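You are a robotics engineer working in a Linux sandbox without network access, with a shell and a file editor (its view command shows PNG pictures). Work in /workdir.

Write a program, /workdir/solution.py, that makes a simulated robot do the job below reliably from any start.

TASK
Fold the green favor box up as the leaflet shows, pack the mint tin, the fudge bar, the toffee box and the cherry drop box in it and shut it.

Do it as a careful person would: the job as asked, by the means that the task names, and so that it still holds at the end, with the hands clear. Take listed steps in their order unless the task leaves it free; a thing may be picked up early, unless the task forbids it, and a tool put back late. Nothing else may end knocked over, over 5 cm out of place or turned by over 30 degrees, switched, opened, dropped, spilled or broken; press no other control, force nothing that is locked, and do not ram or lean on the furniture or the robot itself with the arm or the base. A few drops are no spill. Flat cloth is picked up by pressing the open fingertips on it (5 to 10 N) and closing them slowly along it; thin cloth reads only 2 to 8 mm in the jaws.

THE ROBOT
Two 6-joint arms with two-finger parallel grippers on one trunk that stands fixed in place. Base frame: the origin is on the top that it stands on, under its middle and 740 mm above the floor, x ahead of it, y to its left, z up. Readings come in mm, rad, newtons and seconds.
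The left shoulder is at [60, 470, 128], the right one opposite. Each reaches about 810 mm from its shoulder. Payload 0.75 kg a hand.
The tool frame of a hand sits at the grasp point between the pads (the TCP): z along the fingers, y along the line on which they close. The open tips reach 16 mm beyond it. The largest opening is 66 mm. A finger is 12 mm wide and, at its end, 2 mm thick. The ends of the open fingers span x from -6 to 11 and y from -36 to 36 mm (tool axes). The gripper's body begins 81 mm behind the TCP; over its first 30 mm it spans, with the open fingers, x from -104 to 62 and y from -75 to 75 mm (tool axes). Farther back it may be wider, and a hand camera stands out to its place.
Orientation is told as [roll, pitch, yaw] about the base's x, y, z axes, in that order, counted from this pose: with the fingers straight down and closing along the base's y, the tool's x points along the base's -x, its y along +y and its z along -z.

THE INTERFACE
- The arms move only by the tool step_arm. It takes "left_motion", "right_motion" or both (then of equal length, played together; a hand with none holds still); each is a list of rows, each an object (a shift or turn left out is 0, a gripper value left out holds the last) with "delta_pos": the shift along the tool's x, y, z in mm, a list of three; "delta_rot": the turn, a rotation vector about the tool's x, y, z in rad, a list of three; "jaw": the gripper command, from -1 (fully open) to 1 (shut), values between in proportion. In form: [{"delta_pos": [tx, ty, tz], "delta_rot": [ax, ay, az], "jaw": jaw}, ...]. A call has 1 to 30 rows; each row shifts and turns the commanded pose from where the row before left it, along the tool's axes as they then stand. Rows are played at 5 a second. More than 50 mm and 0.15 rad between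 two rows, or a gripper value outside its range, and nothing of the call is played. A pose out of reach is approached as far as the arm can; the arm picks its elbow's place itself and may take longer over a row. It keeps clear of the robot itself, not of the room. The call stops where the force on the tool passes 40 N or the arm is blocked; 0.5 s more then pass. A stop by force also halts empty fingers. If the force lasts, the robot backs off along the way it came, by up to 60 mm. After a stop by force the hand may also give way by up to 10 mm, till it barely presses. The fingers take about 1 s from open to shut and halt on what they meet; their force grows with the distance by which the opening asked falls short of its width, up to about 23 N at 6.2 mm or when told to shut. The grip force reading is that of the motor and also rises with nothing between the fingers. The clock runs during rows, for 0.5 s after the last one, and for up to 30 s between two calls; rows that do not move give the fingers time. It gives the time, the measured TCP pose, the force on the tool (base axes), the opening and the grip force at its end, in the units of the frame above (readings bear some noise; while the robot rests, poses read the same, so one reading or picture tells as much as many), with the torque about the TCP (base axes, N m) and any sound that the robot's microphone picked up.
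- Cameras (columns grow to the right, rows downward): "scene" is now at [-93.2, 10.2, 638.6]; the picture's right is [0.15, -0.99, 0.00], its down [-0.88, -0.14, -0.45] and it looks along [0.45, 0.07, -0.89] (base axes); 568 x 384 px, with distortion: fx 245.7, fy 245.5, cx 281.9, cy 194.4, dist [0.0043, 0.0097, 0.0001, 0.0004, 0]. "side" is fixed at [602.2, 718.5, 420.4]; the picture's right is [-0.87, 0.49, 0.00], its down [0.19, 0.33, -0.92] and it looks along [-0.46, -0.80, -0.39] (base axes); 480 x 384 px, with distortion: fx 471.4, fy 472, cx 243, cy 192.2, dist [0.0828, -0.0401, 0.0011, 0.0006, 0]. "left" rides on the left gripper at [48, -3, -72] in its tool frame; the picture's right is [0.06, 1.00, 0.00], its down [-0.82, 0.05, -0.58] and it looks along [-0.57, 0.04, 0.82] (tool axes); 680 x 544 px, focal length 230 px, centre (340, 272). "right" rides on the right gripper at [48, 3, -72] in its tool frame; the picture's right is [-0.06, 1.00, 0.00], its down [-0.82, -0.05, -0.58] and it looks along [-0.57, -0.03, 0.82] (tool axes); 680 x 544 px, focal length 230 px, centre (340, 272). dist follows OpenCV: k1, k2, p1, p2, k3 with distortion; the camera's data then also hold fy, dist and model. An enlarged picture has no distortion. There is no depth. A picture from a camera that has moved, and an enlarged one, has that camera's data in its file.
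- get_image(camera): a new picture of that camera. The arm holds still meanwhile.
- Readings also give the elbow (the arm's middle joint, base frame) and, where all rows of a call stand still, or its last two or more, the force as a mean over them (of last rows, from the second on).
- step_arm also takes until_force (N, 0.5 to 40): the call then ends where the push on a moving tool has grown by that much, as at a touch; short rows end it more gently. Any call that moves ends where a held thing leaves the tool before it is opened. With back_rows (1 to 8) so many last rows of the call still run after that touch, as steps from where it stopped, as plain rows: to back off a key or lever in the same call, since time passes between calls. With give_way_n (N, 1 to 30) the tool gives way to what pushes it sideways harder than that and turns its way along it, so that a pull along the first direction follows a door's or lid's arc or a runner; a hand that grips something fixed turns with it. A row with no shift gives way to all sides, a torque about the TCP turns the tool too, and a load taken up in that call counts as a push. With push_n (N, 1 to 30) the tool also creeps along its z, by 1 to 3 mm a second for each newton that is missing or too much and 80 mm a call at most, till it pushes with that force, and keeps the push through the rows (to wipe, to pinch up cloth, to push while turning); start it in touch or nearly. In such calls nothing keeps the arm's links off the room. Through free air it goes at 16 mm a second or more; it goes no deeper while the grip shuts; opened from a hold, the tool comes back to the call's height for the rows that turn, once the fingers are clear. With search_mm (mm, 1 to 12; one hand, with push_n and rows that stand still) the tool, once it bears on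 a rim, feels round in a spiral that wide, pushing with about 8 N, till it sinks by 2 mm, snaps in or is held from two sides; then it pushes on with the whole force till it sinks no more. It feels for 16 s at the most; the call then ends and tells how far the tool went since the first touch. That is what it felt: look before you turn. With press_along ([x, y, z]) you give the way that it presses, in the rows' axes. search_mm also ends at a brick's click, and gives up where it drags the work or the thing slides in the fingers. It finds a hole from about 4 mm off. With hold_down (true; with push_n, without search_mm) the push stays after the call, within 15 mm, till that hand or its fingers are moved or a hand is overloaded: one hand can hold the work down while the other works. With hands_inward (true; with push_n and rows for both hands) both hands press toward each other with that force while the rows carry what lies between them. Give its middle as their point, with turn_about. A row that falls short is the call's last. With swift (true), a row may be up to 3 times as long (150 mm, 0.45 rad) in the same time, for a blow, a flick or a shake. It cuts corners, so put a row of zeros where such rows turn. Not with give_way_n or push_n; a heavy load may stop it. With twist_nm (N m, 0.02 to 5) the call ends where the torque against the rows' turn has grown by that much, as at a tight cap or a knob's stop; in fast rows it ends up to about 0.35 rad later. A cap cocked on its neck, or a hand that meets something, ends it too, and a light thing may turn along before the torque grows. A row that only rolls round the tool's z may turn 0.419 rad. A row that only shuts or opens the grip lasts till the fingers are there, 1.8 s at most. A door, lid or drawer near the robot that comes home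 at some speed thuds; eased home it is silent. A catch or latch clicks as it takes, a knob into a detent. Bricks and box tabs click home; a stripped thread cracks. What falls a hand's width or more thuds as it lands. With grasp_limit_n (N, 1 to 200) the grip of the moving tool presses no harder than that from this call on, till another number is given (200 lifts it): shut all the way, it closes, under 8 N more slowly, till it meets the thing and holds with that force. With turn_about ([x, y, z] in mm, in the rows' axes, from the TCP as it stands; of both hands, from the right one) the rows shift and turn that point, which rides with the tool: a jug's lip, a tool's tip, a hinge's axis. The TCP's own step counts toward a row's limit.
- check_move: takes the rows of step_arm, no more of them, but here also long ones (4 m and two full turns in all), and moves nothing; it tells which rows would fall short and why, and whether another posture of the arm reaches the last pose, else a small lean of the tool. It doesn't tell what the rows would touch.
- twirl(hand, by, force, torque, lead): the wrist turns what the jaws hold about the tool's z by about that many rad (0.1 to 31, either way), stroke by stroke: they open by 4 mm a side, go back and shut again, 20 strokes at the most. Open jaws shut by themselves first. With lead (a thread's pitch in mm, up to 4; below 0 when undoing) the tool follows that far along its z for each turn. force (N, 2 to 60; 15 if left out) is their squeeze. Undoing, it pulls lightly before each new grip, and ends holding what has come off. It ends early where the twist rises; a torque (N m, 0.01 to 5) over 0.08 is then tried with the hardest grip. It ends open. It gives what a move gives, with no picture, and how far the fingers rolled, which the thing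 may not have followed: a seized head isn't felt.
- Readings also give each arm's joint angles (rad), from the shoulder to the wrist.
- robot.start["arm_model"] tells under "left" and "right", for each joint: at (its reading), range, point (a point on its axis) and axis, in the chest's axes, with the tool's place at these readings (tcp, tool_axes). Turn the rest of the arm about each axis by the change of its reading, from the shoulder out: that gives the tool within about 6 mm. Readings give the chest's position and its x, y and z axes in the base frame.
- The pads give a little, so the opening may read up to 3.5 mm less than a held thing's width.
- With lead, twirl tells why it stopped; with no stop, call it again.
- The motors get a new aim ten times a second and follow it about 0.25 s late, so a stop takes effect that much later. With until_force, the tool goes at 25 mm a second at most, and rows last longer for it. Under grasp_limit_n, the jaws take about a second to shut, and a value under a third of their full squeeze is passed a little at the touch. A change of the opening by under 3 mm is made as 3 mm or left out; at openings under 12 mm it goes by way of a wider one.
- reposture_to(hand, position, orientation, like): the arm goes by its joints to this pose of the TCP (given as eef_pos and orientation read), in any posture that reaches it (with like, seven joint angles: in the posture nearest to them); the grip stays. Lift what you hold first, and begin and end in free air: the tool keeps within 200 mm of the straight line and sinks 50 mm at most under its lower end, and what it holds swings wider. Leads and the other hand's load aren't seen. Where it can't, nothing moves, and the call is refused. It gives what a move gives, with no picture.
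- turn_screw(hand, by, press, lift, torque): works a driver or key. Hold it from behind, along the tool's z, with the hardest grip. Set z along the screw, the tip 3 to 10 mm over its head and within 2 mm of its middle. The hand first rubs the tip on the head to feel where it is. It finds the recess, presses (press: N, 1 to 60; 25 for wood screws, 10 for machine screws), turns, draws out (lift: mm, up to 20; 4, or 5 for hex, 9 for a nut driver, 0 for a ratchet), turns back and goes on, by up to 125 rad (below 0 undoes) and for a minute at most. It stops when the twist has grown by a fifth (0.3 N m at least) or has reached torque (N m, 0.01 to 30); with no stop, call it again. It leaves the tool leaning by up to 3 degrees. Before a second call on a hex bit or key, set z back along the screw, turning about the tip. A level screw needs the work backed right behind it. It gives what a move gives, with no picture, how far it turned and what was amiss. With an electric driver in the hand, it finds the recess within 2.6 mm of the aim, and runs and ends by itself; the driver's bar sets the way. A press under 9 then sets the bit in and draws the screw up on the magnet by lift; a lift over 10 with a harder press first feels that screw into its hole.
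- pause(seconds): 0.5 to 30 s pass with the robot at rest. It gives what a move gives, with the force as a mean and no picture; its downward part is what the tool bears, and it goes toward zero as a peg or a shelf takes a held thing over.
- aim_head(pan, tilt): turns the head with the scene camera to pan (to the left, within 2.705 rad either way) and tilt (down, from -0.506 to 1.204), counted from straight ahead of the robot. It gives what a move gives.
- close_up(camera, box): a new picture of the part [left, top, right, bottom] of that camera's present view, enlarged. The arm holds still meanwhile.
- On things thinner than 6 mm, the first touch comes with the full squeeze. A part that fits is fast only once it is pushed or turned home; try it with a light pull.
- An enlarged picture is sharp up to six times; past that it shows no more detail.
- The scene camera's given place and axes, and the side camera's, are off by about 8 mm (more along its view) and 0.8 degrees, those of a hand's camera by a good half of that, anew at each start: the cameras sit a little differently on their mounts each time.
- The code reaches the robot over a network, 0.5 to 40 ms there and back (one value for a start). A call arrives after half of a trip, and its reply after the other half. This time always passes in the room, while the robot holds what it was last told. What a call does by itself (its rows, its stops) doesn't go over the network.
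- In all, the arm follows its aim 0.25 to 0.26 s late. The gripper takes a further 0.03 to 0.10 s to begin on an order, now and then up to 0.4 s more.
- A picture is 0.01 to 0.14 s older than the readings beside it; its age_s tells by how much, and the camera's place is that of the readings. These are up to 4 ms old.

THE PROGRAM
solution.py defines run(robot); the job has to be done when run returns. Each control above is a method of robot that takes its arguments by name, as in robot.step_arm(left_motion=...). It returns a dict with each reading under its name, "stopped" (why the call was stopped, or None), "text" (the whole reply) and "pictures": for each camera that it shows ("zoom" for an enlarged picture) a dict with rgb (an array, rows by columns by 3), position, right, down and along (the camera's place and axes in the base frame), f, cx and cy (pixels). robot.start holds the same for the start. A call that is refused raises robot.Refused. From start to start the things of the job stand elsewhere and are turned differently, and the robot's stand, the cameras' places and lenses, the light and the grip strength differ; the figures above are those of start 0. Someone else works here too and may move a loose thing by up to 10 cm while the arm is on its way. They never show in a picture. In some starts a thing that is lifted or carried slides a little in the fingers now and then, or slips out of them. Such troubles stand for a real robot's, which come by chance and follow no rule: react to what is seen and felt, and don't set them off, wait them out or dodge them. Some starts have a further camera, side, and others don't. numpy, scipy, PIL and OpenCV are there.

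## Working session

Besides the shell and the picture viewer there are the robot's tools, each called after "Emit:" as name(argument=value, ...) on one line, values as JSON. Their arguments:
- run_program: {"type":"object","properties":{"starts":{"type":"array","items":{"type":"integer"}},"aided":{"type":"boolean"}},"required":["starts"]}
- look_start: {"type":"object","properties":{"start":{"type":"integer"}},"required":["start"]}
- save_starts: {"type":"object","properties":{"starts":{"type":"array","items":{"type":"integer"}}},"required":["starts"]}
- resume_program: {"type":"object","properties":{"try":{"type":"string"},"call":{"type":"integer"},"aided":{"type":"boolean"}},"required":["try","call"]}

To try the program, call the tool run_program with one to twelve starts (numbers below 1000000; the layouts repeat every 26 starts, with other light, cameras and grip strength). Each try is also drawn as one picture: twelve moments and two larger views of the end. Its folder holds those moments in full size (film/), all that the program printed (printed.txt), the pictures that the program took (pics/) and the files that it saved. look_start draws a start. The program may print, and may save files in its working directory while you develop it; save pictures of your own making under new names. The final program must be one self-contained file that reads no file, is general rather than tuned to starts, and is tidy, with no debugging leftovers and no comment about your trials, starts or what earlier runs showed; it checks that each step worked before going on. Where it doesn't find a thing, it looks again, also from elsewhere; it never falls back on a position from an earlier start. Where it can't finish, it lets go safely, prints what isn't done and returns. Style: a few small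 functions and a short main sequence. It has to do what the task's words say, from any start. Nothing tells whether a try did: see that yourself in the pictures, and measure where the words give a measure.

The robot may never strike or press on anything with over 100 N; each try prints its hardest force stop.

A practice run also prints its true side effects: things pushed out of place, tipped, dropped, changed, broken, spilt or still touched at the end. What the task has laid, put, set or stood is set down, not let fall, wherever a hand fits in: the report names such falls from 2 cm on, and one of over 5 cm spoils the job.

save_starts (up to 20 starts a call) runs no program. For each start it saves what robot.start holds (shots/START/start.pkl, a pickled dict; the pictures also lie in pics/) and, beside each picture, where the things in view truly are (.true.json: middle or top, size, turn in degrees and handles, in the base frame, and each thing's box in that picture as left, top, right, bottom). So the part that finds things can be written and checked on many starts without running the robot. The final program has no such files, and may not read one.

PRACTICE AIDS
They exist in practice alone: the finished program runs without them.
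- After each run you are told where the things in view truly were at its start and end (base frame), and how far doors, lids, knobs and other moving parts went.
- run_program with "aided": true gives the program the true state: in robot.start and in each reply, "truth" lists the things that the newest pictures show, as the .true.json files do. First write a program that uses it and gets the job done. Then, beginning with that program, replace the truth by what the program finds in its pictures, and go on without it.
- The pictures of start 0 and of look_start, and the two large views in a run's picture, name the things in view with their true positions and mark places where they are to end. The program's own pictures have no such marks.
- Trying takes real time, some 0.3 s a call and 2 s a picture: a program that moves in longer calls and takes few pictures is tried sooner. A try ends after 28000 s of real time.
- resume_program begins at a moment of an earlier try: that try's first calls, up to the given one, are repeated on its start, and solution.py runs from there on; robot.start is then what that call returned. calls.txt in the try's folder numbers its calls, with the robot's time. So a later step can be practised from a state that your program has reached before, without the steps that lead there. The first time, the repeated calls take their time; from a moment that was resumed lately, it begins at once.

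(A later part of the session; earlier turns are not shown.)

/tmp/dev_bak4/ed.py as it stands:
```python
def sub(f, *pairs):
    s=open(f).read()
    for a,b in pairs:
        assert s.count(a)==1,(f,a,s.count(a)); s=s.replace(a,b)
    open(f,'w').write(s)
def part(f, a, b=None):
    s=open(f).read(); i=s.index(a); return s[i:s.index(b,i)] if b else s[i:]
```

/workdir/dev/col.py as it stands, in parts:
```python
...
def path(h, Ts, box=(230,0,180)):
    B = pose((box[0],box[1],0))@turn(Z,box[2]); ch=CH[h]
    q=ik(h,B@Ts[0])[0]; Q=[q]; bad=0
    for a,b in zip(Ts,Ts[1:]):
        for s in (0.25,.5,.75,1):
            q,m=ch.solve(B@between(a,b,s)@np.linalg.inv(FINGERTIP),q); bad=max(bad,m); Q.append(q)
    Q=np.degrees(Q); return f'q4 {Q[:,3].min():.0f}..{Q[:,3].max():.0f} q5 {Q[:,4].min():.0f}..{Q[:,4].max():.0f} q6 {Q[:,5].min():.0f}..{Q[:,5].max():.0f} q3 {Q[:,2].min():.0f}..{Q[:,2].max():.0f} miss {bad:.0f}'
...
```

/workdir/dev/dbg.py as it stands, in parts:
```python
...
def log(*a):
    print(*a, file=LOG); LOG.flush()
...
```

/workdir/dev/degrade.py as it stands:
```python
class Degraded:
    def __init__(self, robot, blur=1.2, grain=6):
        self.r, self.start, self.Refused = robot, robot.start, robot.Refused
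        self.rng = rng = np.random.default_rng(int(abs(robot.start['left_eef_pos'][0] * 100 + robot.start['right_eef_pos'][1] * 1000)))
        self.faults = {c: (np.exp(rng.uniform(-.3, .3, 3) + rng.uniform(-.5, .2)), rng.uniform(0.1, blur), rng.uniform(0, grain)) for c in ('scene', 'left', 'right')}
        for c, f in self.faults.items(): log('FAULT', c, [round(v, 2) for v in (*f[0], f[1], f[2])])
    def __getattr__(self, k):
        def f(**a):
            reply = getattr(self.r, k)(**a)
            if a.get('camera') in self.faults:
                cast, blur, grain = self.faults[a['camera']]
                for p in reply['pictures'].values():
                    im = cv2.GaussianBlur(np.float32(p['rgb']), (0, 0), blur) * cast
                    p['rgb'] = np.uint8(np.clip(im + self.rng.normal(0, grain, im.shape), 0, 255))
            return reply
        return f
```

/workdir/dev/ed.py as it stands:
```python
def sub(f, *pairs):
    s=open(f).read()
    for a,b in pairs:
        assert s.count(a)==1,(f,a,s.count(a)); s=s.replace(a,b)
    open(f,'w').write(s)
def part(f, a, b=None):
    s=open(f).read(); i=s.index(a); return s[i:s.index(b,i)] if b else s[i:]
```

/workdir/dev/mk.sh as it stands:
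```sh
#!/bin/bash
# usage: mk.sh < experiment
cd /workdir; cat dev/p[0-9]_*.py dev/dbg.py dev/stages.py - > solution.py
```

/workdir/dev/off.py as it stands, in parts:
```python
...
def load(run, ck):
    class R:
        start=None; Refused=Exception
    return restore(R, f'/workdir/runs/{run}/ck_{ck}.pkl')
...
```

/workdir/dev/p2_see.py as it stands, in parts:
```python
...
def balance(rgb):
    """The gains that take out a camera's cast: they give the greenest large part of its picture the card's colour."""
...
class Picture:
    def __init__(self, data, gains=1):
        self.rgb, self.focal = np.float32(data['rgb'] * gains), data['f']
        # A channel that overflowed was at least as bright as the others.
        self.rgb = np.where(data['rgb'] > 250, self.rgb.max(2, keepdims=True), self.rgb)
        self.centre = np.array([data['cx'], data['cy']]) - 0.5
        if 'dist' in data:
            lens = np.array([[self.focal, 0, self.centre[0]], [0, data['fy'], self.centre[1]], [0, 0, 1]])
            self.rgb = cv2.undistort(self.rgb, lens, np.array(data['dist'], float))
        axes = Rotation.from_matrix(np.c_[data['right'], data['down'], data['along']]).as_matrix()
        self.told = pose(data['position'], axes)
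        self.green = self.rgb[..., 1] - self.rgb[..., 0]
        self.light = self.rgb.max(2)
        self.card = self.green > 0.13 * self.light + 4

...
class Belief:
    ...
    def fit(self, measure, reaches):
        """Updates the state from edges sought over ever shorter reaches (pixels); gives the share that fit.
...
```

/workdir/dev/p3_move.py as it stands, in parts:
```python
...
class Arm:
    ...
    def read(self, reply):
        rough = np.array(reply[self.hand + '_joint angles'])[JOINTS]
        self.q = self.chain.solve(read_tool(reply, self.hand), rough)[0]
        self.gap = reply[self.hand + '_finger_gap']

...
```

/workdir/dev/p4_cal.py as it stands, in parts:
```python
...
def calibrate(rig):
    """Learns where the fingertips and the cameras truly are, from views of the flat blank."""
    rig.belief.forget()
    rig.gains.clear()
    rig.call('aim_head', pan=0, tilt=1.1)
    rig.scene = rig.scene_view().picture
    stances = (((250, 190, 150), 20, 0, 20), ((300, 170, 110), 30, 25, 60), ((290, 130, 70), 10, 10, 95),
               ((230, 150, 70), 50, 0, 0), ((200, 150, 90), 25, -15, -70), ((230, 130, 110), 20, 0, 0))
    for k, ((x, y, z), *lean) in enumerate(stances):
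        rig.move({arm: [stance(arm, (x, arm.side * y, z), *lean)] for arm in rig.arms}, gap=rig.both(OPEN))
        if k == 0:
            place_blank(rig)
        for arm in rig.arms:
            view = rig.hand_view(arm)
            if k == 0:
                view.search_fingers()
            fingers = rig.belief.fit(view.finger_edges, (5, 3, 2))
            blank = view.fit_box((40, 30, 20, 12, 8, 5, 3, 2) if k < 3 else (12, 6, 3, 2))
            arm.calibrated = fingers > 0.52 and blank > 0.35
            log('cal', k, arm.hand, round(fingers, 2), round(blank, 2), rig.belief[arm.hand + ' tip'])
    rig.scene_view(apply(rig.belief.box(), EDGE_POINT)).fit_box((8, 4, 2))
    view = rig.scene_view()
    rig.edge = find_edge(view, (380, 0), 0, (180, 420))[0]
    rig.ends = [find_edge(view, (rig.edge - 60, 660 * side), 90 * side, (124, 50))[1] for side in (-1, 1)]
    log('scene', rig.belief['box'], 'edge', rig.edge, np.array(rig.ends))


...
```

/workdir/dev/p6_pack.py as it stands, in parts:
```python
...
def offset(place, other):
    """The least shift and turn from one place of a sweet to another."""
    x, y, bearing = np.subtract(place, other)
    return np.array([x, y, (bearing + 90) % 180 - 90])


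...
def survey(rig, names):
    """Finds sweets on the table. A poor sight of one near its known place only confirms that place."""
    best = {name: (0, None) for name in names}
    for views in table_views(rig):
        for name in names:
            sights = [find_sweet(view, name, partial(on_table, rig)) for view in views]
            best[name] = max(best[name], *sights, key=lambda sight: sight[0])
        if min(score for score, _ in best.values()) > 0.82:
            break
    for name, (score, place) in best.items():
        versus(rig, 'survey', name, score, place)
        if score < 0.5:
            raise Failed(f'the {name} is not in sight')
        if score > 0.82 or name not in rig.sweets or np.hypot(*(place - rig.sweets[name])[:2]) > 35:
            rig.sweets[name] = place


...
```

```bash
cd /workdir && python3 - <<'E'
import sys; sys.path.insert(0,'dev')
from ed import sub
sub('dev/p6_pack.py',
('''    """Finds sweets on the table. A poor sight of one near its known place only confirms that place."""''',
 '''    """Finds sweets on the table. A sight of one near its known place only confirms that place."""'''),
('''        if score > 0.82 or name not in rig.sweets or np.hypot(*(place - rig.sweets[name])[:2]) > 35:
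''','''        near = (18, 18, 30) if score > 0.82 else (30, 30, 90)
        if name not in rig.sweets or (np.abs(offset(place, rig.sweets[name])) > near).any():
'''))
E
grep "^cal" runs/084_start1014/log.txt | cut -c1-50; echo; cat runs/0[5-7]*/log.txt 2>/dev/null | grep "^cal 5" | awk '{print $4}' | sort -n | tr '\n' ' ' | cut -c1-200; echo; cat runs/0[5-7]*/log.txt | grep "^cal 5" | awk '{print $5}' | sort -n | tr '\n' ' ' | cut -c1-200; echo; grep -h "^look" runs/084_*/log.txt | python3 -c "
import sys,re
v=sorted(max(map(float,re.search(r'\[(.*?)\]',l)[1].split())) for l in sys.stdin); print(v[:12],len(v))"; grep -h "in box" runs/084_*/log.txt | awk '{print $NF}' | sort -n | tr '\n' ' '; grep -h survey runs/084_*/log.txt | awk '{print $3=="" ? $3 : ($3+0>0?$3:$4)}' | sort -n | head -30 | tr '\n' ' '
python3 - <<'E'
import cv2,glob,numpy as np
f=sorted(glob.glob('/workdir/runs/084_start1014/pics/*_right.png'))[6]; g=sorted(glob.glob('/workdir/runs/084_start1014/pics/*_left.png'))[6]
cv2.imwrite('/workdir/tmp/v.png',np.hstack([cv2.imread(f),cv2.imread(g)]))
E
```

```text
cal 0 left 0.86 0.68 [-0.2 -0.  -0. ]
cal 0 right 0.62 0.59 [-0.2  0.   0. ]
cal 1 left 0.86 0.64 [-0.1 -0.2  0.2]
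cal 1 right 0.75 0.6 [-0.1  0.2  0. ]
cal 2 left 0.9 0.71 [ 0.  -0.5  0.4]
cal 2 right 0.69 0.64 [-0.6  0.7  0.4]
cal 3 left 0.82 0.64 [ 0.2 -0.6  0.1]
cal 3 right 0.61 0.57 [-0.3  0.8 -0.3]
cal 4 left 0.83 0.72 [ 0.4 -0.4 -0.1]
cal 4 right 0.56 0.64 [ 0.1  0.3 -0.7]
cal 5 left 0.86 0.67 [ 0.4 -0.4 -0.2]
cal 5 right 0.54 0.57 [ 0.1  0.3 -0.8]

0.58 0.59 0.6 0.6 0.61 0.63 0.63 0.64 0.64 0.66 0.66 0.66 0.67 0.67 0.68 0.69 0.69 0.7 0.71 0.72 0.72 0.73 0.73 0.73 0.76 0.76 0.77 0.78 0.79 0.81 0.83 0.83 0.83 0.83 0.85 0.85 0.86 0.86 0.86 0.88 0.8

                          0.57 0.61 0.61 0.62 0.62 0.63 0.63 0.63 0.63 0.64 0.64 0.64 0.65 0.65 0.66 0.66 0.67 0.67 0.67 0.68 0.68 0.68 0.68 0.69 0.69 0.69 0.7 0.7 0.71 0.71 0.71 0.72 0.72 0.72 0.72 0

[63.2, 67.2, 78.7, 80.8, 82.2, 82.2, 82.3, 82.7, 83.2, 83.5, 83.5, 84.4] 122
0 0 0 0 0 0 0 0 0 0 0 0 0.83 0.84 0.88 0.88 0.88 0.89 0.89 0.91 0.91 0.92 0.95 0.96 0.96 0.96 0.96 0.98 0.98 0.98 0.98 0.98 0.98 0.82 0.82 0.82 0.83 0.83 0.83 0.83 0.84 0.85 0.89 0.89 0.89 0.9 0.9 0.9 0.91 0.91 0.91 0.91 0.91 0.91 0.92 0.92 0.92 0.92 0.92 0.92 0.92 0.92 0.92 
```

View /workdir/tmp/v.png

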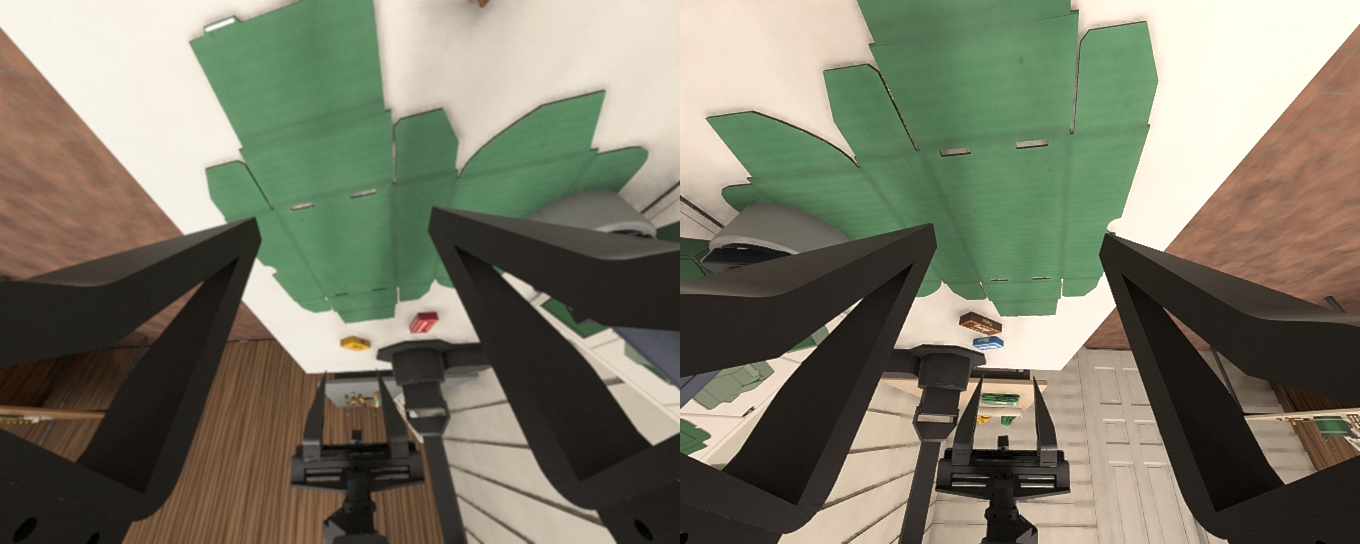

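```bash
cd /workdir && python3 - <<'E'
import glob,re,numpy as np
out=[]
for f in sorted(glob.glob('runs/0[3-8]*/log.txt')):
    L=[l.split() for l in open(f) if l.startswith('cal ') and len(l.split())>4 and l.split()[2] in('left','right')]
    for h in ('left','right'):
        v=[(float(l[3]),float(l[4])) for l in L if l[2]==h][:6]
        if len(v)==6: v=np.array(v); out.append((v[:,0].mean().round(2),v[-1,0],v[-1,1],f[5:-8],h))
out.sort()
print(len(out)); [print(*o) for o in out[:8]]
E
grep -n -B3 -A2 -E "^look \[(.* )?6[0-9]\.[0-9 ]( .*)?\]" runs/084_*/log.txt | grep -v "^--" | cut -c1-170 | grep -E "look|##|CKPT" | head -14; sed -n 65,92p dev/p5_fold.py | tail -12
```

```text
68
0.63 0.54 0.57 084_start1014 right
0.66 0.6 0.62 077_start68 right
0.69 0.68 0.6 084_start1005 right
0.73 0.72 0.54 084_start1033 right
0.74 0.72 0.65 061_start15 right
0.75 0.76 0.55 084_start1021 right
0.77 0.76 0.58 084_start1005 left
0.78 0.82 0.6 084_start1003 left
runs/084_start1001/log.txt:126:look [91.7 83.5 73.5 83.5 75.  65.2 73.6 65.4 55.4] 0.59 [ 234.2   -2.3 -179.8] {'outer+': 90, 'top+': 88, 'inner+': 92, 'outer-': 90, 'top
runs/084_start1001/log.txt-127-## sides | inner+=103 inner-=100
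runs/084_start1001/log.txt-128-CKPT sides call 265 t 444.0
runs/084_start1003/log.txt:151:look [95.9 88.6 80.2 88.4 81.  72.6 79.6 72.3 63.8] 0.71 [ 229.5    1.  -181.6] {'outer+': 90, 'top+': 88, 'inner+': 92, 'outer-': 90, 'top
runs/084_start1003/log.txt-152-## sides | box=235,2,2,-182,0 top+=74 inner-=101 inner+=105
runs/084_start1003/log.txt-153-CKPT sides call 343 t 513.5
runs/084_start1003/log.txt:255:look [85.1 85.1 85.  83.6 66.  42.4] 0.54 [ 237.8    1.6 -183.2] {'lid': 91, 'tuck': 88, 'wing+': 88, 'wing-': 88}
runs/084_start1003/log.txt-256-look [94.8 94.8 94. ] 0.53 [ 238.2    0.5 -181.7] {'lid': 93, 'tuck': 88, 'wing+': 88, 'wing-': 88}
runs/084_start1003/log.txt-257-## done  |
runs/084_start1005/log.txt:124:look [97.7 90.  81.1 90.1 82.4 73.5 81.2 73.4 64.6] 0.62 [ 227.3    0.4 -181.4] {'outer+': 90, 'top+': 88, 'inner+': 92, 'outer-': 90, 'top
runs/084_start1005/log.txt-125-## sides | inner-=103 inner+=103
runs/084_start1005/log.txt-126-CKPT sides call 270 t 458.4
runs/084_start1005/log.txt-241-look [83.5 83.2 83.  82.5 72.5 71.1] 0.58 [ 234.8    1.8 -183.9] {'lid': 101, 'tuck': 88, 'wing+': 88, 'wing-': 61}
runs/084_start1005/log.txt-242-look BAD [63.2 63.2 61.3]
            log('look', np.array([f[0] * 100 for f in fits]), round(share, 2), belief['box'][[0, 1, 5]], {k: round(v) for k, v in belief.angles().items() if any(k in g for g in guesses)})
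            return belief.angles()
        log('look BAD', np.array([f[0] * 100 for f in fits]))
    belief.x, belief.P = before
    raise Failed('the box is not as expected')


def near(rig, x, yaw, within):
    """Whether the box stands straight ahead at this distance and bearing."""
    return (np.abs(rig.belief['box'][[0, 1, 5]] - (x, 0, yaw)) < np.multiply(within, (1, 2, 0.8))).all()
```

```bash
cd /workdir && grep -n "look BAD" -A1 runs/084_*/log.txt | cut -c1-150; grep -n "def is_shut" -B1 -A22 dev/p7_lid.py; python3 - <<'E'
import cv2,glob,numpy as np,re
exec(open('/workdir/dev/p1_model.py').read()); exec(open('/workdir/dev/p2_see.py').read())
import json
d='/workdir/runs/084_start1005/pics/'
cast=np.array([1.0,.66,.75])
def deg(f): return np.uint8(np.clip(cv2.GaussianBlur(np.float32(cv2.imread(f)[...,::-1]),(0,0),.6)*cast,0,255))
g=balance(deg(d+'002_scene.png')); print(g*cast)
fs=sorted(glob.glob(d+'*_zoom.png'))[-2:]; ims=[]
for f in fs:
    j=json.load(open(f[:-3]+'json')); j=dict(rgb=deg(f),f=1,cx=1,cy=1,right=[1,0,0],down=[0,1,0],along=[0,0,1],position=[0,0,0])
    p=Picture(j,g); im=np.uint8(np.clip(p.rgb,0,255))[...,::-1]; m=im.copy(); m[p.card]=(0,255,0)
    ims+= [cv2.resize(im,(450,330)),cv2.resize(m,(450,330))]
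cv2.imwrite('/workdir/tmp/v.png',np.hstack(ims))
E
```

```text
runs/084_start1005/log.txt:242:look BAD [63.2 63.2 61.3]
runs/084_start1005/log.txt-243-look [67.  67.2 64.6] 0.57 [ 234.3   -0.8 -182.3] {'lid': 92, 'tuck': 65, 'wing+': 88, 'wing-': 88}
141-
142:def is_shut(rig):
143-    """Looks from above, then from the side: only there does a lid that is ajar show."""
144-    def flaps(lid, tuck, wings):
145-        return {'lid': lid, 'tuck': tuck, 'wing+': wings, 'wing-': wings}
146-
147-    lowered = flaps(90, 88, 88), flaps(64, 55, 88), flaps(50, 55, 55)
148-    if look(rig, *lowered, flaps(0, 55, 55), flaps(-40, 55, 55), flaps(-40, 0, 0))['lid'] > 40:
149-        rig.swing({rig.left: rig.left.at((0, 165, 75), 90, 60)}, gap={rig.left: OPEN})
150-        look(rig, *lowered, spread=6, arm=rig.left)
151-        stand_by(rig, rig.left)
152-    return rig.belief['lid'] > 84 and min(rig.belief['wing+'], rig.belief['wing-']) > 70
[1.07885011 0.98484985 0.95650246]
```

View /workdir/tmp/v.png

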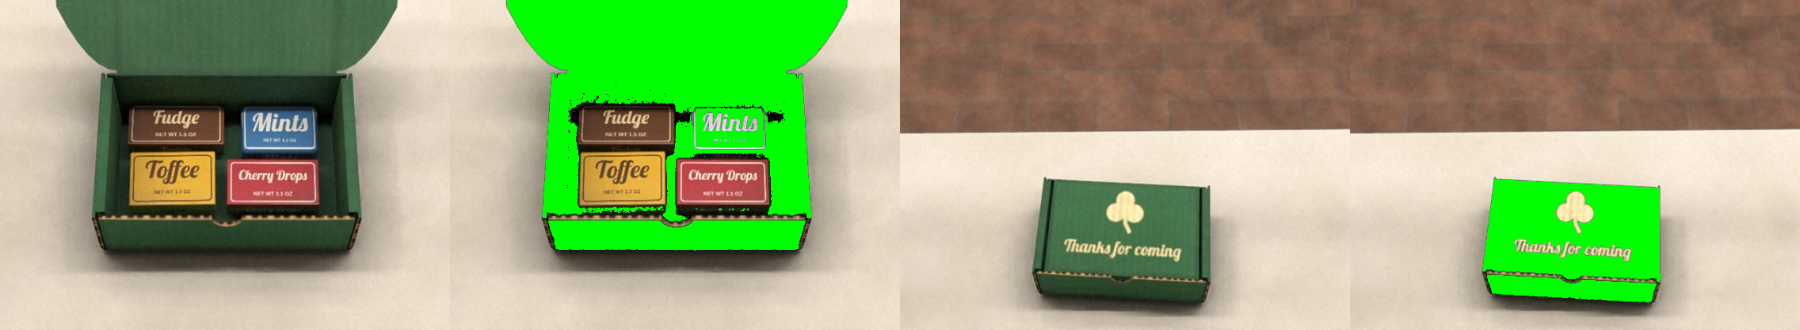

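```bash
cd /workdir && python3 - <<'E'
import sys; sys.path.insert(0,'dev')
from ed import sub
sub('dev/p2_see.py',("self.card = self.green > 0.13 * self.light + 4","self.card = cv2.medianBlur(np.uint8(self.green > 0.13 * self.light + 4), 5) > 0"))
sub('dev/p4_cal.py',
('''    for k, ((x, y, z), *lean) in enumerate(stances):
''','''    fingers = {arm: [] for arm in rig.arms}
    for k, ((x, y, z), *lean) in enumerate(stances):
'''),
("            fingers = rig.belief.fit(view.finger_edges, (5, 3, 2))\n","            fingers[arm].append(rig.belief.fit(view.finger_edges, (5, 3, 2)))\n"),
("arm.calibrated = fingers > 0.52 and blank > 0.35","arm.calibrated = np.mean(fingers[arm]) > 0.5 and blank > 0.35"),
("round(fingers, 2), round(blank, 2)","round(fingers[arm][-1], 2), round(blank, 2)"))
E
(cat dev/degrade.py; echo 'def experiment(robot): go(fresh(Degraded(robot, 1.6, 9)))') | dev/mk.sh
```

```text
(no output)
```

Emit:
run_program(starts=[1001,1005,1012,1013,1029,800001], aided=true)

```text
start 1001: the program ran to its end; ended at 834 s after 553 calls; force stops 0; side effects: none; picture: runs/085_start1001/film.png
truly, at the start (base frame, mm): green favor box middle [226.0, -41.0, 2.0], turned 56.0 degrees; mint tin middle [203.0, -439.0, 9.0], turned -61.0 degrees; green favor box inside top [223.0, -39.0, 3.0], turned 56.0 degrees; fudge bar middle [126.0, -285.0, 9.0], turned 114.0 degrees; toffee box middle [197.0, 299.0, 9.0], turned -112.0 degrees; cherry drop box middle [301.0, 239.0, 9.0], turned -131.0 degrees; green favor box right inner wall middle [327.0, 107.0, 2.0], turned to 0.0 degrees (shut 90.0, open 0.0); green favor box right wall top middle [311.0, 83.0, 2.0], turned to 0.0 degrees (shut 90.0, open 0.0); green favor box right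 outer wall middle [294.0, 58.0, 2.0], turned to -0.0 degrees (shut 90.0, open 0.0); green favor box right front ear middle [356.0, 8.0, 2.0], turned to -0.0 degrees (shut 90.0, open 0.0); green favor box right back ear middle [225.0, 98.0, 2.0], turned to 0.0 degrees (shut 90.0, open 0.0); green favor box left front ear middle [228.0, -179.0, 2.0], turned to -0.0 degrees (shut 90.0, open 0.0); green favor box front wall middle [293.0, -86.0, 2.0], turned to 0.0 degrees (shut 90.0, open 0.0); green favor box left outer wall middle [159.0, -140.0, 2.0], turned to -0.0 degrees (shut 90.0, open 0.0); green favor box left wall top middle [142.0, -165.0, 2.0], turned to 0.0 degrees (shut 90.0, open 0.0); green favor box right lid wing middle [151.0, 133.0, 2.0], turned to 0.0 degrees (shut 90.0, open 0.0)
truly, at the end (base frame, mm): green favor box middle [241.0, -1.0, 2.0], turned -92.0 degrees; mint tin middle [271.0, -46.0, 12.0], turned -92.0 degrees; green favor box inside top [245.0, -1.0, 3.0], turned -92.0 degrees; fudge bar middle [277.0, 35.0, 12.0], turned 87.0 degrees; toffee box middle [235.0, 40.0, 12.0], turned -92.0 degrees; cherry drop box middle [228.0, -38.0, 12.0], turned -92.0 degrees; green favor box left wall top middle [245.0, 89.0, 55.0], turned to 88.0 degrees (shut 90.0, open 0.0); green favor box right wall top middle [237.0, -91.0, 55.0], turned to 90.2 degrees (shut 90.0, open 0.0); green favor box left outer wall middle [245.0, 93.0, 28.0], turned to 89.5 degrees (shut 90.0, open 0.0); green favor box left back ear middle [275.0, 88.0, 26.0], turned to 89.5 degrees (shut 90.0, open 0.0); green favor box left inner wall middle [245.0, 86.0, 29.0], turned to 91.3 degrees (shut 90.0, open 0.0); green favor box right back ear middle [267.0,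 -92.0, 26.0], turned to 89.5 degrees (shut 90.0, open 0.0); green favor box left lid wing middle [245.0, 82.0, 33.0], turned to 88.8 degrees (shut 90.0, open 0.0); green favor box right outer wall middle [237.0, -94.0, 28.0], turned to 89.5 degrees (shut 90.0, open 0.0); green favor box left front ear middle [214.0, 91.0, 27.0], turned to 89.5 degrees (shut 90.0, open 0.0); green favor box right inner wall middle [237.0, -87.0, 29.0], turned to 89.1 degrees (shut 90.0, open 0.0)
truly, parts that move: green favor box right inner wall turns from 90 (shut) to 0 (open) degrees: 0 at the start, 0 to 108.1 on the way, 89.1 at the end; green favor box right wall top turns from 90 (shut) to 0 (open) degrees: 0 at the start, 0 to 99.2 on the way, 90.2 at the end; green favor box right outer wall turns from 90 (shut) to 0 (open) degrees: -0 at the start, -0 to 90.5 on the way, 89.5 at the end; green favor box right front ear turns from 90 (shut) to 0 (open) degrees: -0 at the start, -24.4 to 152.9 on the way, 89.5 at the end; green favor box right back ear turns from 90 (shut) to 0 (open) degrees: 0 at the start, -74.4 to 151.8 on the way, 89.5 at the end; green favor box left front ear turns from 90 (shut) to 0 (open) degrees: -0 at the start, -24.4 to 151.3 on the way, 89.5 at the end; green favor box front wall turns from 90 (shut) to 0 (open) degrees: 0 at the start, 0 to 145 on the way, 89 at the end; green favor box left outer wall turns from 90 (shut) to 0 (open) degrees: -0 at the start, -0 to 90.5 on the way, 89.5 at the end
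Trouble: the mint tin had to be drawn clear first
Trouble: the fudge bar is not where it was

start 1005: the program ran to its end; ended at 843 s after 553 calls; force stops 0; side effects: none; picture: runs/085_start1005/film.png
truly, at the start (base frame, mm): green favor box middle [273.0, -3.0, 2.0], turned 61.0 degrees; mint tin middle [213.0, -304.0, 9.0], turned -89.0 degrees; green favor box inside top [270.0, -1.0, 3.0], turned 61.0 degrees; fudge bar middle [79.0, -283.0, 9.0], turned -53.0 degrees; toffee box middle [243.0, 235.0, 9.0], turned -169.0 degrees; cherry drop box middle [35.0, 307.0, 9.0], turned -125.0 degrees; green favor box right inner wall middle [361.0, 153.0, 2.0], turned to 0.0 degrees (shut 90.0, open 0.0); green favor box right wall top middle [346.0, 127.0, 2.0], turned to 0.0 degrees (shut 90.0, open 0.0); green favor box right outer wall middle [332.0, 101.0, 2.0], turned to -0.0 degrees (shut 90.0, open 0.0); green favor box right front ear middle [398.0, 57.0, 2.0], turned to -0.0 degrees (shut 90.0, open 0.0); green favor box right back ear middle [260.0, 134.0, 2.0], turned to 0.0 degrees (shut 90.0, open 0.0); green favor box left front ear middle [286.0, -141.0, 2.0], turned to -0.0 degrees (shut 90.0, open 0.0); green favor box front wall middle [343.0, -42.0, 2.0], turned to 0.0 degrees (shut 90.0, open 0.0); green favor box left outer wall middle [214.0, -108.0, 2.0], turned to -0.0 degrees (shut 90.0, open 0.0); green favor box left wall top middle [200.0, -134.0, 2.0], turned to 0.0 degrees (shut 90.0, open 0.0); green favor box left inner wall middle [185.0, -159.0, 2.0], turned to 0.0 degrees (shut 90.0, open 0.0)
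truly, at the end (base frame, mm): green favor box middle [242.0, -1.0, 2.0], turned -92.0 degrees; mint tin middle [273.0, -45.0, 12.0], turned -92.0 degrees; green favor box inside top [246.0, -1.0, 3.0], turned -92.0 degrees; fudge bar middle [278.0, 35.0, 12.0], turned -92.0 degrees; toffee box middle [233.0, 41.0, 12.0], turned -91.0 degrees; cherry drop box middle [228.0, -37.0, 12.0], turned -92.0 degrees; green favor box left wall top middle [245.0, 89.0, 55.0], turned to 87.7 degrees (shut 90.0, open 0.0); green favor box right wall top middle [240.0, -91.0, 55.0], turned to 90.0 degrees (shut 90.0, open 0.0); green favor box right back ear middle [270.0, -92.0, 26.0], turned to 89.5 degrees (shut 90.0, open 0.0); green favor box right outer wall middle [240.0, -94.0, 28.0], turned to 89.5 degrees (shut 90.0, open 0.0); green favor box left outer wall middle [245.0, 93.0, 28.0], turned to 89.5 degrees (shut 90.0, open 0.0); green favor box left back ear middle [275.0, 88.0, 26.0], turned to 89.5 degrees (shut 90.0, open 0.0); green favor box right inner wall middle [240.0, -87.0, 29.0], turned to 89.3 degrees (shut 90.0, open 0.0); green favor box left inner wall middle [245.0, 85.0, 29.0], turned to 91.5 degrees (shut 90.0, open 0.0); green favor box right lid wing middle [240.0, -83.0, 33.0], turned to 88.8 degrees (shut 90.0, open 0.0); green favor box left lid wing middle [245.0, 81.0, 33.0], turned to 88.8 degrees (shut 90.0, open 0.0)
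truly, parts that move: green favor box right inner wall turns from 90 (shut) to 0 (open) degrees: 0 at the start, 0 to 110 on the way, 89.3 at the end; green favor box right wall top turns from 90 (shut) to 0 (open) degrees: 0 at the start, 0 to 99.1 on the way, 90 at the end; green favor box right outer wall turns from 90 (shut) to 0 (open) degrees: -0 at the start, -0 to 90.5 on the way, 89.5 at the end; green favor box right front ear turns from 90 (shut) to 0 (open) degrees: -0 at the start, -27.5 to 156.9 on the way, 89.5 at the end; green favor box right back ear turns from 90 (shut) to 0 (open) degrees: 0 at the start, -72.4 to 152.9 on the way, 89.5 at the end; green favor box left front ear turns from 90 (shut) to 0 (open) degrees: -0 at the start, -27.5 to 153.6 on the way, 89.5 at the end; green favor box front wall turns from 90 (shut) to 0 (open) degrees: 0 at the start, 0 to 146.1 on the way, 89.2 at the end; green favor box left outer wall turns from 90 (shut) to 0 (open) degrees: -0 at the start, -0 to 90.5 on the way, 89.5 at the end
Trouble: the cherry drop box had to be drawn clear first

start 1012: the program ran to its end; ended at 901 s after 622 calls; force stops 0; side effects: none; picture: runs/085_start1012/film.png
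truly, at the start (base frame, mm): green favor box middle [223.0, -11.0, 2.0], turned 93.0 degrees; mint tin middle [26.0, -306.0, 9.0], turned 116.0 degrees; green favor box inside top [219.0, -11.0, 3.0], turned 93.0 degrees; fudge bar middle [167.0, -274.0, 9.0], turned -66.0 degrees; toffee box middle [62.0, 231.0, 9.0], turned -8.0 degrees; cherry drop box middle [72.0, 339.0, 9.0], turned 111.0 degrees; green favor box right front ear middle [296.0, 107.0, 2.0], turned to -0.0 degrees (shut 90.0, open 0.0); green favor box left front ear middle [308.0, -120.0, 2.0], turned to -0.0 degrees (shut 90.0, open 0.0); green favor box right inner wall middle [213.0, 168.0, 2.0], turned to 0.0 degrees (shut 90.0, open 0.0); green favor box right wall top middle [215.0, 139.0, 2.0], turned to 0.0 degrees (shut 90.0, open 0.0); green favor box right outer wall middle [216.0, 109.0, 2.0], turned to -0.0 degrees (shut 90.0, open 0.0); green favor box left inner wall middle [233.0, -190.0, 2.0], turned to 0.0 degrees (shut 90.0, open 0.0); green favor box left wall top middle [231.0, -161.0, 2.0], turned to 0.0 degrees (shut 90.0, open 0.0); green favor box front wall middle [303.0, -7.0, 2.0], turned to 0.0 degrees (shut 90.0, open 0.0); green favor box left outer wall middle [230.0, -131.0, 2.0], turned to -0.0 degrees (shut 90.0, open 0.0); green favor box right back ear middle [138.0, 98.0, 2.0], turned to 0.0 degrees (shut 90.0, open 0.0)
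truly, at the end (base frame, mm): green favor box middle [241.0, 2.0, 2.0], turned -93.0 degrees; mint tin middle [271.0, -42.0, 12.0], turned 87.0 degrees; green favor box inside top [245.0, 2.0, 3.0], turned -93.0 degrees; fudge bar middle [277.0, 41.0, 12.0], turned -93.0 degrees; toffee box middle [234.0, 44.0, 12.0], turned -92.0 degrees; cherry drop box middle [228.0, -32.0, 12.0], turned 88.0 degrees; green favor box left wall top middle [245.0, 92.0, 55.0], turned to 88.8 degrees (shut 90.0, open 0.0); green favor box right wall top middle [237.0, -88.0, 55.0], turned to 89.7 degrees (shut 90.0, open 0.0); green favor box right back ear middle [267.0, -89.0, 26.0], turned to 89.5 degrees (shut 90.0, open 0.0); green favor box left outer wall middle [245.0, 96.0, 28.0], turned to 89.5 degrees (shut 90.0, open 0.0); green favor box right outer wall middle [237.0, -91.0, 28.0], turned to 89.5 degrees (shut 90.0, open 0.0); green favor box left back ear middle [274.0, 91.0, 26.0], turned to 89.5 degrees (shut 90.0, open 0.0); green favor box left inner wall middle [244.0, 88.0, 29.0], turned to 90.5 degrees (shut 90.0, open 0.0); green favor box right inner wall middle [237.0, -84.0, 29.0], turned to 89.5 degrees (shut 90.0, open 0.0); green favor box left lid wing middle [244.0, 84.0, 34.0], turned to 88.7 degrees (shut 90.0, open 0.0); green favor box right lid wing middle [237.0, -80.0, 34.0], turned to 88.7 degrees (shut 90.0, open 0.0)
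truly, parts that move: green favor box right front ear turns from 90 (shut) to 0 (open) degrees: -0 at the start, -43.1 to 155 on the way, 89.5 at the end; green favor box left front ear turns from 90 (shut) to 0 (open) degrees: -0 at the start, -43.1 to 150.9 on the way, 89.5 at the end; green favor box right inner wall turns from 90 (shut) to 0 (open) degrees: 0 at the start, 0 to 110.2 on the way, 89.5 at the end; green favor box right wall top turns from 90 (shut) to 0 (open) degrees: 0 at the start, 0 to 99.1 on the way, 89.7 at the end; green favor box right outer wall turns from 90 (shut) to 0 (open) degrees: -0 at the start, -0 to 90.5 on the way, 89.5 at the end; green favor box left inner wall turns from 90 (shut) to 0 (open) degrees: 0 at the start, 0 to 109.6 on the way, 90.5 at the end; green favor box left wall top turns from 90 (shut) to 0 (open) degrees: 0 at the start, 0 to 99.2 on the way, 88.8 at the end; green favor box front wall turns from 90 (shut) to 0 (open) degrees: 0 at the start, 0 to 150.5 on the way, 89 at the end
Trouble: the fudge bar is not where it was
Trouble: the mint tin had to be drawn clear first
Trouble: the fudge bar had to be drawn clear first
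Trouble: the cherry drop box had to be drawn clear first

start 1013: the program ran to its end; ended at 821 s after 574 calls; force stops 0; side effects: none; picture: runs/085_start1013/film.png
truly, at the start (base frame, mm): green favor box middle [241.0, -69.0, 2.0], turned 115.0 degrees; mint tin middle [166.0, -320.0, 9.0], turned -142.0 degrees; green favor box inside top [237.0, -71.0, 3.0], turned 115.0 degrees; fudge bar middle [268.0, -503.0, 9.0], turned -46.0 degrees; toffee box middle [283.0, 327.0, 9.0], turned 91.0 degrees; cherry drop box middle [113.0, 264.0, 9.0], turned 177.0 degrees; green favor box front wall middle [313.0, -35.0, 2.0], turned to 0.0 degrees (shut 90.0, open 0.0); green favor box right front ear middle [264.0, 67.0, 2.0], turned to -0.0 degrees (shut 90.0, open 0.0); green favor box right outer wall middle [189.0, 39.0, 2.0], turned to -0.0 degrees (shut 90.0, open 0.0); green favor box right wall top middle [177.0, 66.0, 2.0], turned to 0.0 degrees (shut 90.0, open 0.0); green favor box right inner wall middle [164.0, 93.0, 2.0], turned to 0.0 degrees (shut 90.0, open 0.0); green favor box left front ear middle [361.0, -138.0, 2.0], turned to -0.0 degrees (shut 90.0, open 0.0); green favor box back wall middle [168.0, -104.0, 2.0], turned to -0.0 degrees (shut 90.0, open 0.0); green favor box right back ear middle [121.0, -1.0, 2.0], turned to 0.0 degrees (shut 90.0, open 0.0); green favor box left outer wall middle [292.0, -178.0, 2.0], turned to -0.0 degrees (shut 90.0, open 0.0); green favor box left inner wall middle [317.0, -231.0, 2.0], turned to 0.0 degrees (shut 90.0, open 0.0)
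truly, at the end (base frame, mm): green favor box middle [254.0, 6.0, 2.0], turned -93.0 degrees; mint tin middle [284.0, -45.0, 12.0], turned -93.0 degrees; green favor box inside top [258.0, 6.0, 3.0], turned -93.0 degrees; fudge bar middle [290.0, 37.0, 12.0], turned 87.0 degrees; toffee box middle [247.0, 48.0, 12.0], turned 88.0 degrees; cherry drop box middle [242.0, -29.0, 12.0], turned 88.0 degrees; green favor box left wall top middle [258.0, 96.0, 55.0], turned to 88.8 degrees (shut 90.0, open 0.0); green favor box right wall top middle [250.0, -84.0, 54.0], turned to 91.8 degrees (shut 90.0, open 0.0); green favor box left outer wall middle [258.0, 100.0, 28.0], turned to 89.5 degrees (shut 90.0, open 0.0); green favor box left back ear middle [288.0, 95.0, 26.0], turned to 89.5 degrees (shut 90.0, open 0.0); green favor box left inner wall middle [257.0, 93.0, 29.0], turned to 90.5 degrees (shut 90.0, open 0.0); green favor box left lid wing middle [258.0, 88.0, 33.0], turned to 88.8 degrees (shut 90.0, open 0.0); green favor box left front ear middle [227.0, 98.0, 27.0], turned to 89.5 degrees (shut 90.0, open 0.0); green favor box right back ear middle [280.0, -85.0, 26.0], turned to 89.5 degrees (shut 90.0, open 0.0); green favor box right outer wall middle [250.0, -87.0, 28.0], turned to 89.5 degrees (shut 90.0, open 0.0); green favor box right inner wall middle [250.0, -80.0, 28.0], turned to 87.4 degrees (shut 90.0, open 0.0)
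truly, parts that move: green favor box front wall turns from 90 (shut) to 0 (open) degrees: 0 at the start, 0 to 149.7 on the way, 89.4 at the end; green favor box right front ear turns from 90 (shut) to 0 (open) degrees: -0 at the start, -40 to 153.5 on the way, 89.5 at the end; green favor box right outer wall turns from 90 (shut) to 0 (open) degrees: -0 at the start, -0 to 90.5 on the way, 89.5 at the end; green favor box right wall top turns from 90 (shut) to 0 (open) degrees: 0 at the start, 0 to 98.7 on the way, 91.8 at the end; green favor box right inner wall turns from 90 (shut) to 0 (open) degrees: 0 at the start, 0 to 99.9 on the way, 87.4 at the end; green favor box left front ear turns from 90 (shut) to 0 (open) degrees: -0 at the start, -40 to 152.1 on the way, 89.5 at the end; green favor box back wall turns from 90 (shut) to 0 (open) degrees: -0 at the start, -0.1 to 158.4 on the way, 91 at the end; green favor box right back ear turns from 90 (shut) to 0 (open) degrees: 0 at the start, -70.5 to 154.4 on the way, 89.5 at the end
Trouble: the mint tin is not where it was
Trouble: the mint tin had to be drawn clear first
Trouble: a move was stopped: the pose is out of reach
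Trouble: the mint tin had to be drawn clear first

start 1029: the program ran to its end; ended at 937 s after 612 calls; force stops 1, the hardest at 43 N; side effects: none; picture: runs/085_start1029/film.png
truly, at the start (base frame, mm): green favor box middle [195.0, -5.0, 2.0], turned 80.0 degrees; mint tin middle [272.0, -215.0, 9.0], turned 153.0 degrees; green favor box inside top [192.0, -4.0, 3.0], turned 80.0 degrees; fudge bar middle [155.0, -314.0, 9.0], turned 8.0 degrees; toffee box middle [312.0, 154.0, 9.0], turned 130.0 degrees; cherry drop box middle [275.0, 250.0, 9.0], turned 166.0 degrees; green favor box right front ear middle [292.0, 94.0, 2.0], turned to -0.0 degrees (shut 90.0, open 0.0); green favor box left front ear middle [255.0, -130.0, 2.0], turned to -0.0 degrees (shut 90.0, open 0.0); green favor box right wall top middle [220.0, 143.0, 2.0], turned to 0.0 degrees (shut 90.0, open 0.0); green favor box right outer wall middle [215.0, 114.0, 2.0], turned to -0.0 degrees (shut 90.0, open 0.0); green favor box right inner wall middle [225.0, 172.0, 2.0], turned to 0.0 degrees (shut 90.0, open 0.0); green favor box front wall middle [275.0, -18.0, 2.0], turned to 0.0 degrees (shut 90.0, open 0.0); green favor box left outer wall middle [176.0, -123.0, 2.0], turned to -0.0 degrees (shut 90.0, open 0.0); green favor box left wall top middle [171.0, -153.0, 2.0], turned to -0.0 degrees (shut 90.0, open 0.0); green favor box left inner wall middle [166.0, -181.0, 2.0], turned to -0.0 degrees (shut 90.0, open 0.0); green favor box right back ear middle [136.0, 120.0, 2.0], turned to 0.0 degrees (shut 90.0, open 0.0)
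truly, at the end (base frame, mm): green favor box middle [240.0, 8.0, 2.0], turned -93.0 degrees; mint tin middle [269.0, -39.0, 12.0], turned 87.0 degrees; green favor box inside top [244.0, 8.0, 3.0], turned -93.0 degrees; fudge bar middle [277.0, 44.0, 12.0], turned 87.0 degrees; toffee box middle [234.0, 53.0, 12.0], turned 87.0 degrees; cherry drop box middle [227.0, -28.0, 12.0], turned -93.0 degrees; green favor box left wall top middle [245.0, 98.0, 55.0], turned to 82.0 degrees (shut 90.0, open 0.0); green favor box left outer wall middle [246.0, 102.0, 28.0], turned to 89.5 degrees (shut 90.0, open 0.0); green favor box left back ear middle [275.0, 97.0, 26.0], turned to 89.5 degrees (shut 90.0, open 0.0); green favor box right wall top middle [235.0, -82.0, 55.0], turned to 89.4 degrees (shut 90.0, open 0.0); green favor box left inner wall middle [245.0, 95.0, 29.0], turned to 97.2 degrees (shut 90.0, open 0.0); green favor box left lid wing middle [245.0, 91.0, 33.0], turned to 88.8 degrees (shut 90.0, open 0.0); green favor box left front ear middle [214.0, 100.0, 27.0], turned to 89.5 degrees (shut 90.0, open 0.0); green favor box right back ear middle [265.0, -83.0, 26.0], turned to 89.5 degrees (shut 90.0, open 0.0); green favor box right outer wall middle [235.0, -85.0, 28.0], turned to 89.5 degrees (shut 90.0, open 0.0); green favor box right inner wall middle [235.0, -78.0, 29.0], turned to 89.9 degrees (shut 90.0, open 0.0)
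truly, parts that move: green favor box right front ear turns from 90 (shut) to 0 (open) degrees: -0 at the start, -72.1 to 157.8 on the way, 89.5 at the end; green favor box left front ear turns from 90 (shut) to 0 (open) degrees: -0 at the start, -72.1 to 156.1 on the way, 89.5 at the end; green favor box right wall top turns from 90 (shut) to 0 (open) degrees: 0 at the start, 0 to 98.6 on the way, 89.4 at the end; green favor box right outer wall turns from 90 (shut) to 0 (open) degrees: -0 at the start, -0 to 90.5 on the way, 89.5 at the end; green favor box right inner wall turns from 90 (shut) to 0 (open) degrees: 0 at the start, 0 to 108.7 on the way, 89.9 at the end; green favor box front wall turns from 90 (shut) to 0 (open) degrees: 0 at the start, 0 to 158.9 on the way, 89 at the end; green favor box left outer wall turns from 90 (shut) to 0 (open) degrees: -0 at the start, -0.1 to 90.5 on the way, 89.5 at the end; green favor box left wall top turns from 90 (shut) to 0 (open) degrees: -0 at the start, -0 to 99.3 on the way, 82 at the end
Trouble: the fudge bar had to be drawn clear first
Trouble: a move was stopped: stopped in row 7 (left hand): the force on the tool passed its limit at 43 N (the readings are from after the stop); the commanded pose is now the measured one

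start 800001: the program ran to its end; ended at 867 s after 606 calls; force stops 0; side effects: none; picture: runs/085_start800001/film.png
truly, at the start (base frame, mm): green favor box middle [220.0, -121.0, 2.0], turned 85.0 degrees; mint tin middle [80.0, -299.0, 9.0], turned 0.0 degrees; green favor box inside top [216.0, -121.0, 3.0], turned 85.0 degrees; fudge bar middle [235.0, -371.0, 9.0], turned -94.0 degrees; toffee box middle [225.0, 150.0, 9.0], turned 79.0 degrees; cherry drop box middle [113.0, 320.0, 9.0], turned 68.0 degrees; green favor box left front ear middle [289.0, -241.0, 2.0], turned to -0.0 degrees (shut 90.0, open 0.0); green favor box left inner wall middle [205.0, -300.0, 2.0], turned to 0.0 degrees (shut 90.0, open 0.0); green favor box left wall top middle [207.0, -271.0, 2.0], turned to 0.0 degrees (shut 90.0, open 0.0); green favor box left outer wall middle [210.0, -241.0, 2.0], turned to -0.0 degrees (shut 90.0, open 0.0); green favor box front wall middle [300.0, -128.0, 2.0], turned to 0.0 degrees (shut 90.0, open 0.0); green favor box left back ear middle [131.0, -228.0, 2.0], turned to 0.0 degrees (shut 90.0, open 0.0); green favor box back wall middle [139.0, -114.0, 2.0], turned to -0.0 degrees (shut 90.0, open 0.0); green favor box left lid wing middle [51.0, -208.0, 2.0], turned to 0.0 degrees (shut 90.0, open 0.0)
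truly, at the end (base frame, mm): green favor box middle [245.0, 0.0, 2.0], turned -91.0 degrees; mint tin middle [276.0, -46.0, 12.0], turned -91.0 degrees; green favor box inside top [249.0, 0.0, 3.0], turned -91.0 degrees; fudge bar middle [280.0, 34.0, 12.0], turned -91.0 degrees; toffee box middle [235.0, 42.0, 12.0], turned 90.0 degrees; cherry drop box middle [233.0, -41.0, 12.0], turned 90.0 degrees; green favor box right wall top middle [243.0, -91.0, 55.0], turned to 90.8 degrees (shut 90.0, open 0.0); green favor box left wall top middle [246.0, 90.0, 55.0], turned to 89.8 degrees (shut 90.0, open 0.0); green favor box right back ear middle [273.0, -91.0, 26.0], turned to 89.5 degrees (shut 90.0, open 0.0); green favor box right outer wall middle [243.0, -94.0, 28.0], turned to 89.5 degrees (shut 90.0, open 0.0); green favor box left outer wall middle [246.0, 93.0, 28.0], turned to 89.5 degrees (shut 90.0, open 0.0); green favor box left back ear middle [276.0, 89.0, 26.0], turned to 89.5 degrees (shut 90.0, open 0.0); green favor box right inner wall middle [243.0, -87.0, 28.0], turned to 88.4 degrees (shut 90.0, open 0.0); green favor box right lid wing middle [243.0, -83.0, 33.0], turned to 88.8 degrees (shut 90.0, open 0.0); green favor box left inner wall middle [246.0, 86.0, 29.0], turned to 89.4 degrees (shut 90.0, open 0.0); green favor box left lid wing middle [246.0, 82.0, 33.0], turned to 88.8 degrees (shut 90.0, open 0.0)
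truly, parts that move: green favor box left front ear turns from 90 (shut) to 0 (open) degrees: -0 at the start, -61 to 150.1 on the way, 89.5 at the end; green favor box left inner wall turns from 90 (shut) to 0 (open) degrees: 0 at the start, 0 to 100.2 on the way, 89.4 at the end; green favor box left wall top turns from 90 (shut) to 0 (open) degrees: 0 at the start, 0 to 99.1 on the way, 89.8 at the end; green favor box left outer wall turns from 90 (shut) to 0 (open) degrees: -0 at the start, -0.1 to 90.5 on the way, 89.5 at the end; green favor box front wall turns from 90 (shut) to 0 (open) degrees: 0 at the start, 0 to 155.6 on the way, 89 at the end; green favor box left back ear turns from 90 (shut) to 0 (open) degrees: 0 at the start, -40.2 to 153.7 on the way, 89.5 at the end; green favor box back wall turns from 90 (shut) to 0 (open) degrees: -0 at the start, -0.2 to 158.8 on the way, 91.4 at the end; green favor box left lid wing turns from 90 (shut) to 0 (open) degrees: 0 at the start, -0.9 to 112.1 on the way, 88.8 at the end
Trouble: the mint tin had to be drawn clear first
Trouble: the toffee box is not where it was
Trouble: the toffee box had to be drawn clear first
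Trouble: the cherry drop box had to be drawn clear first
```

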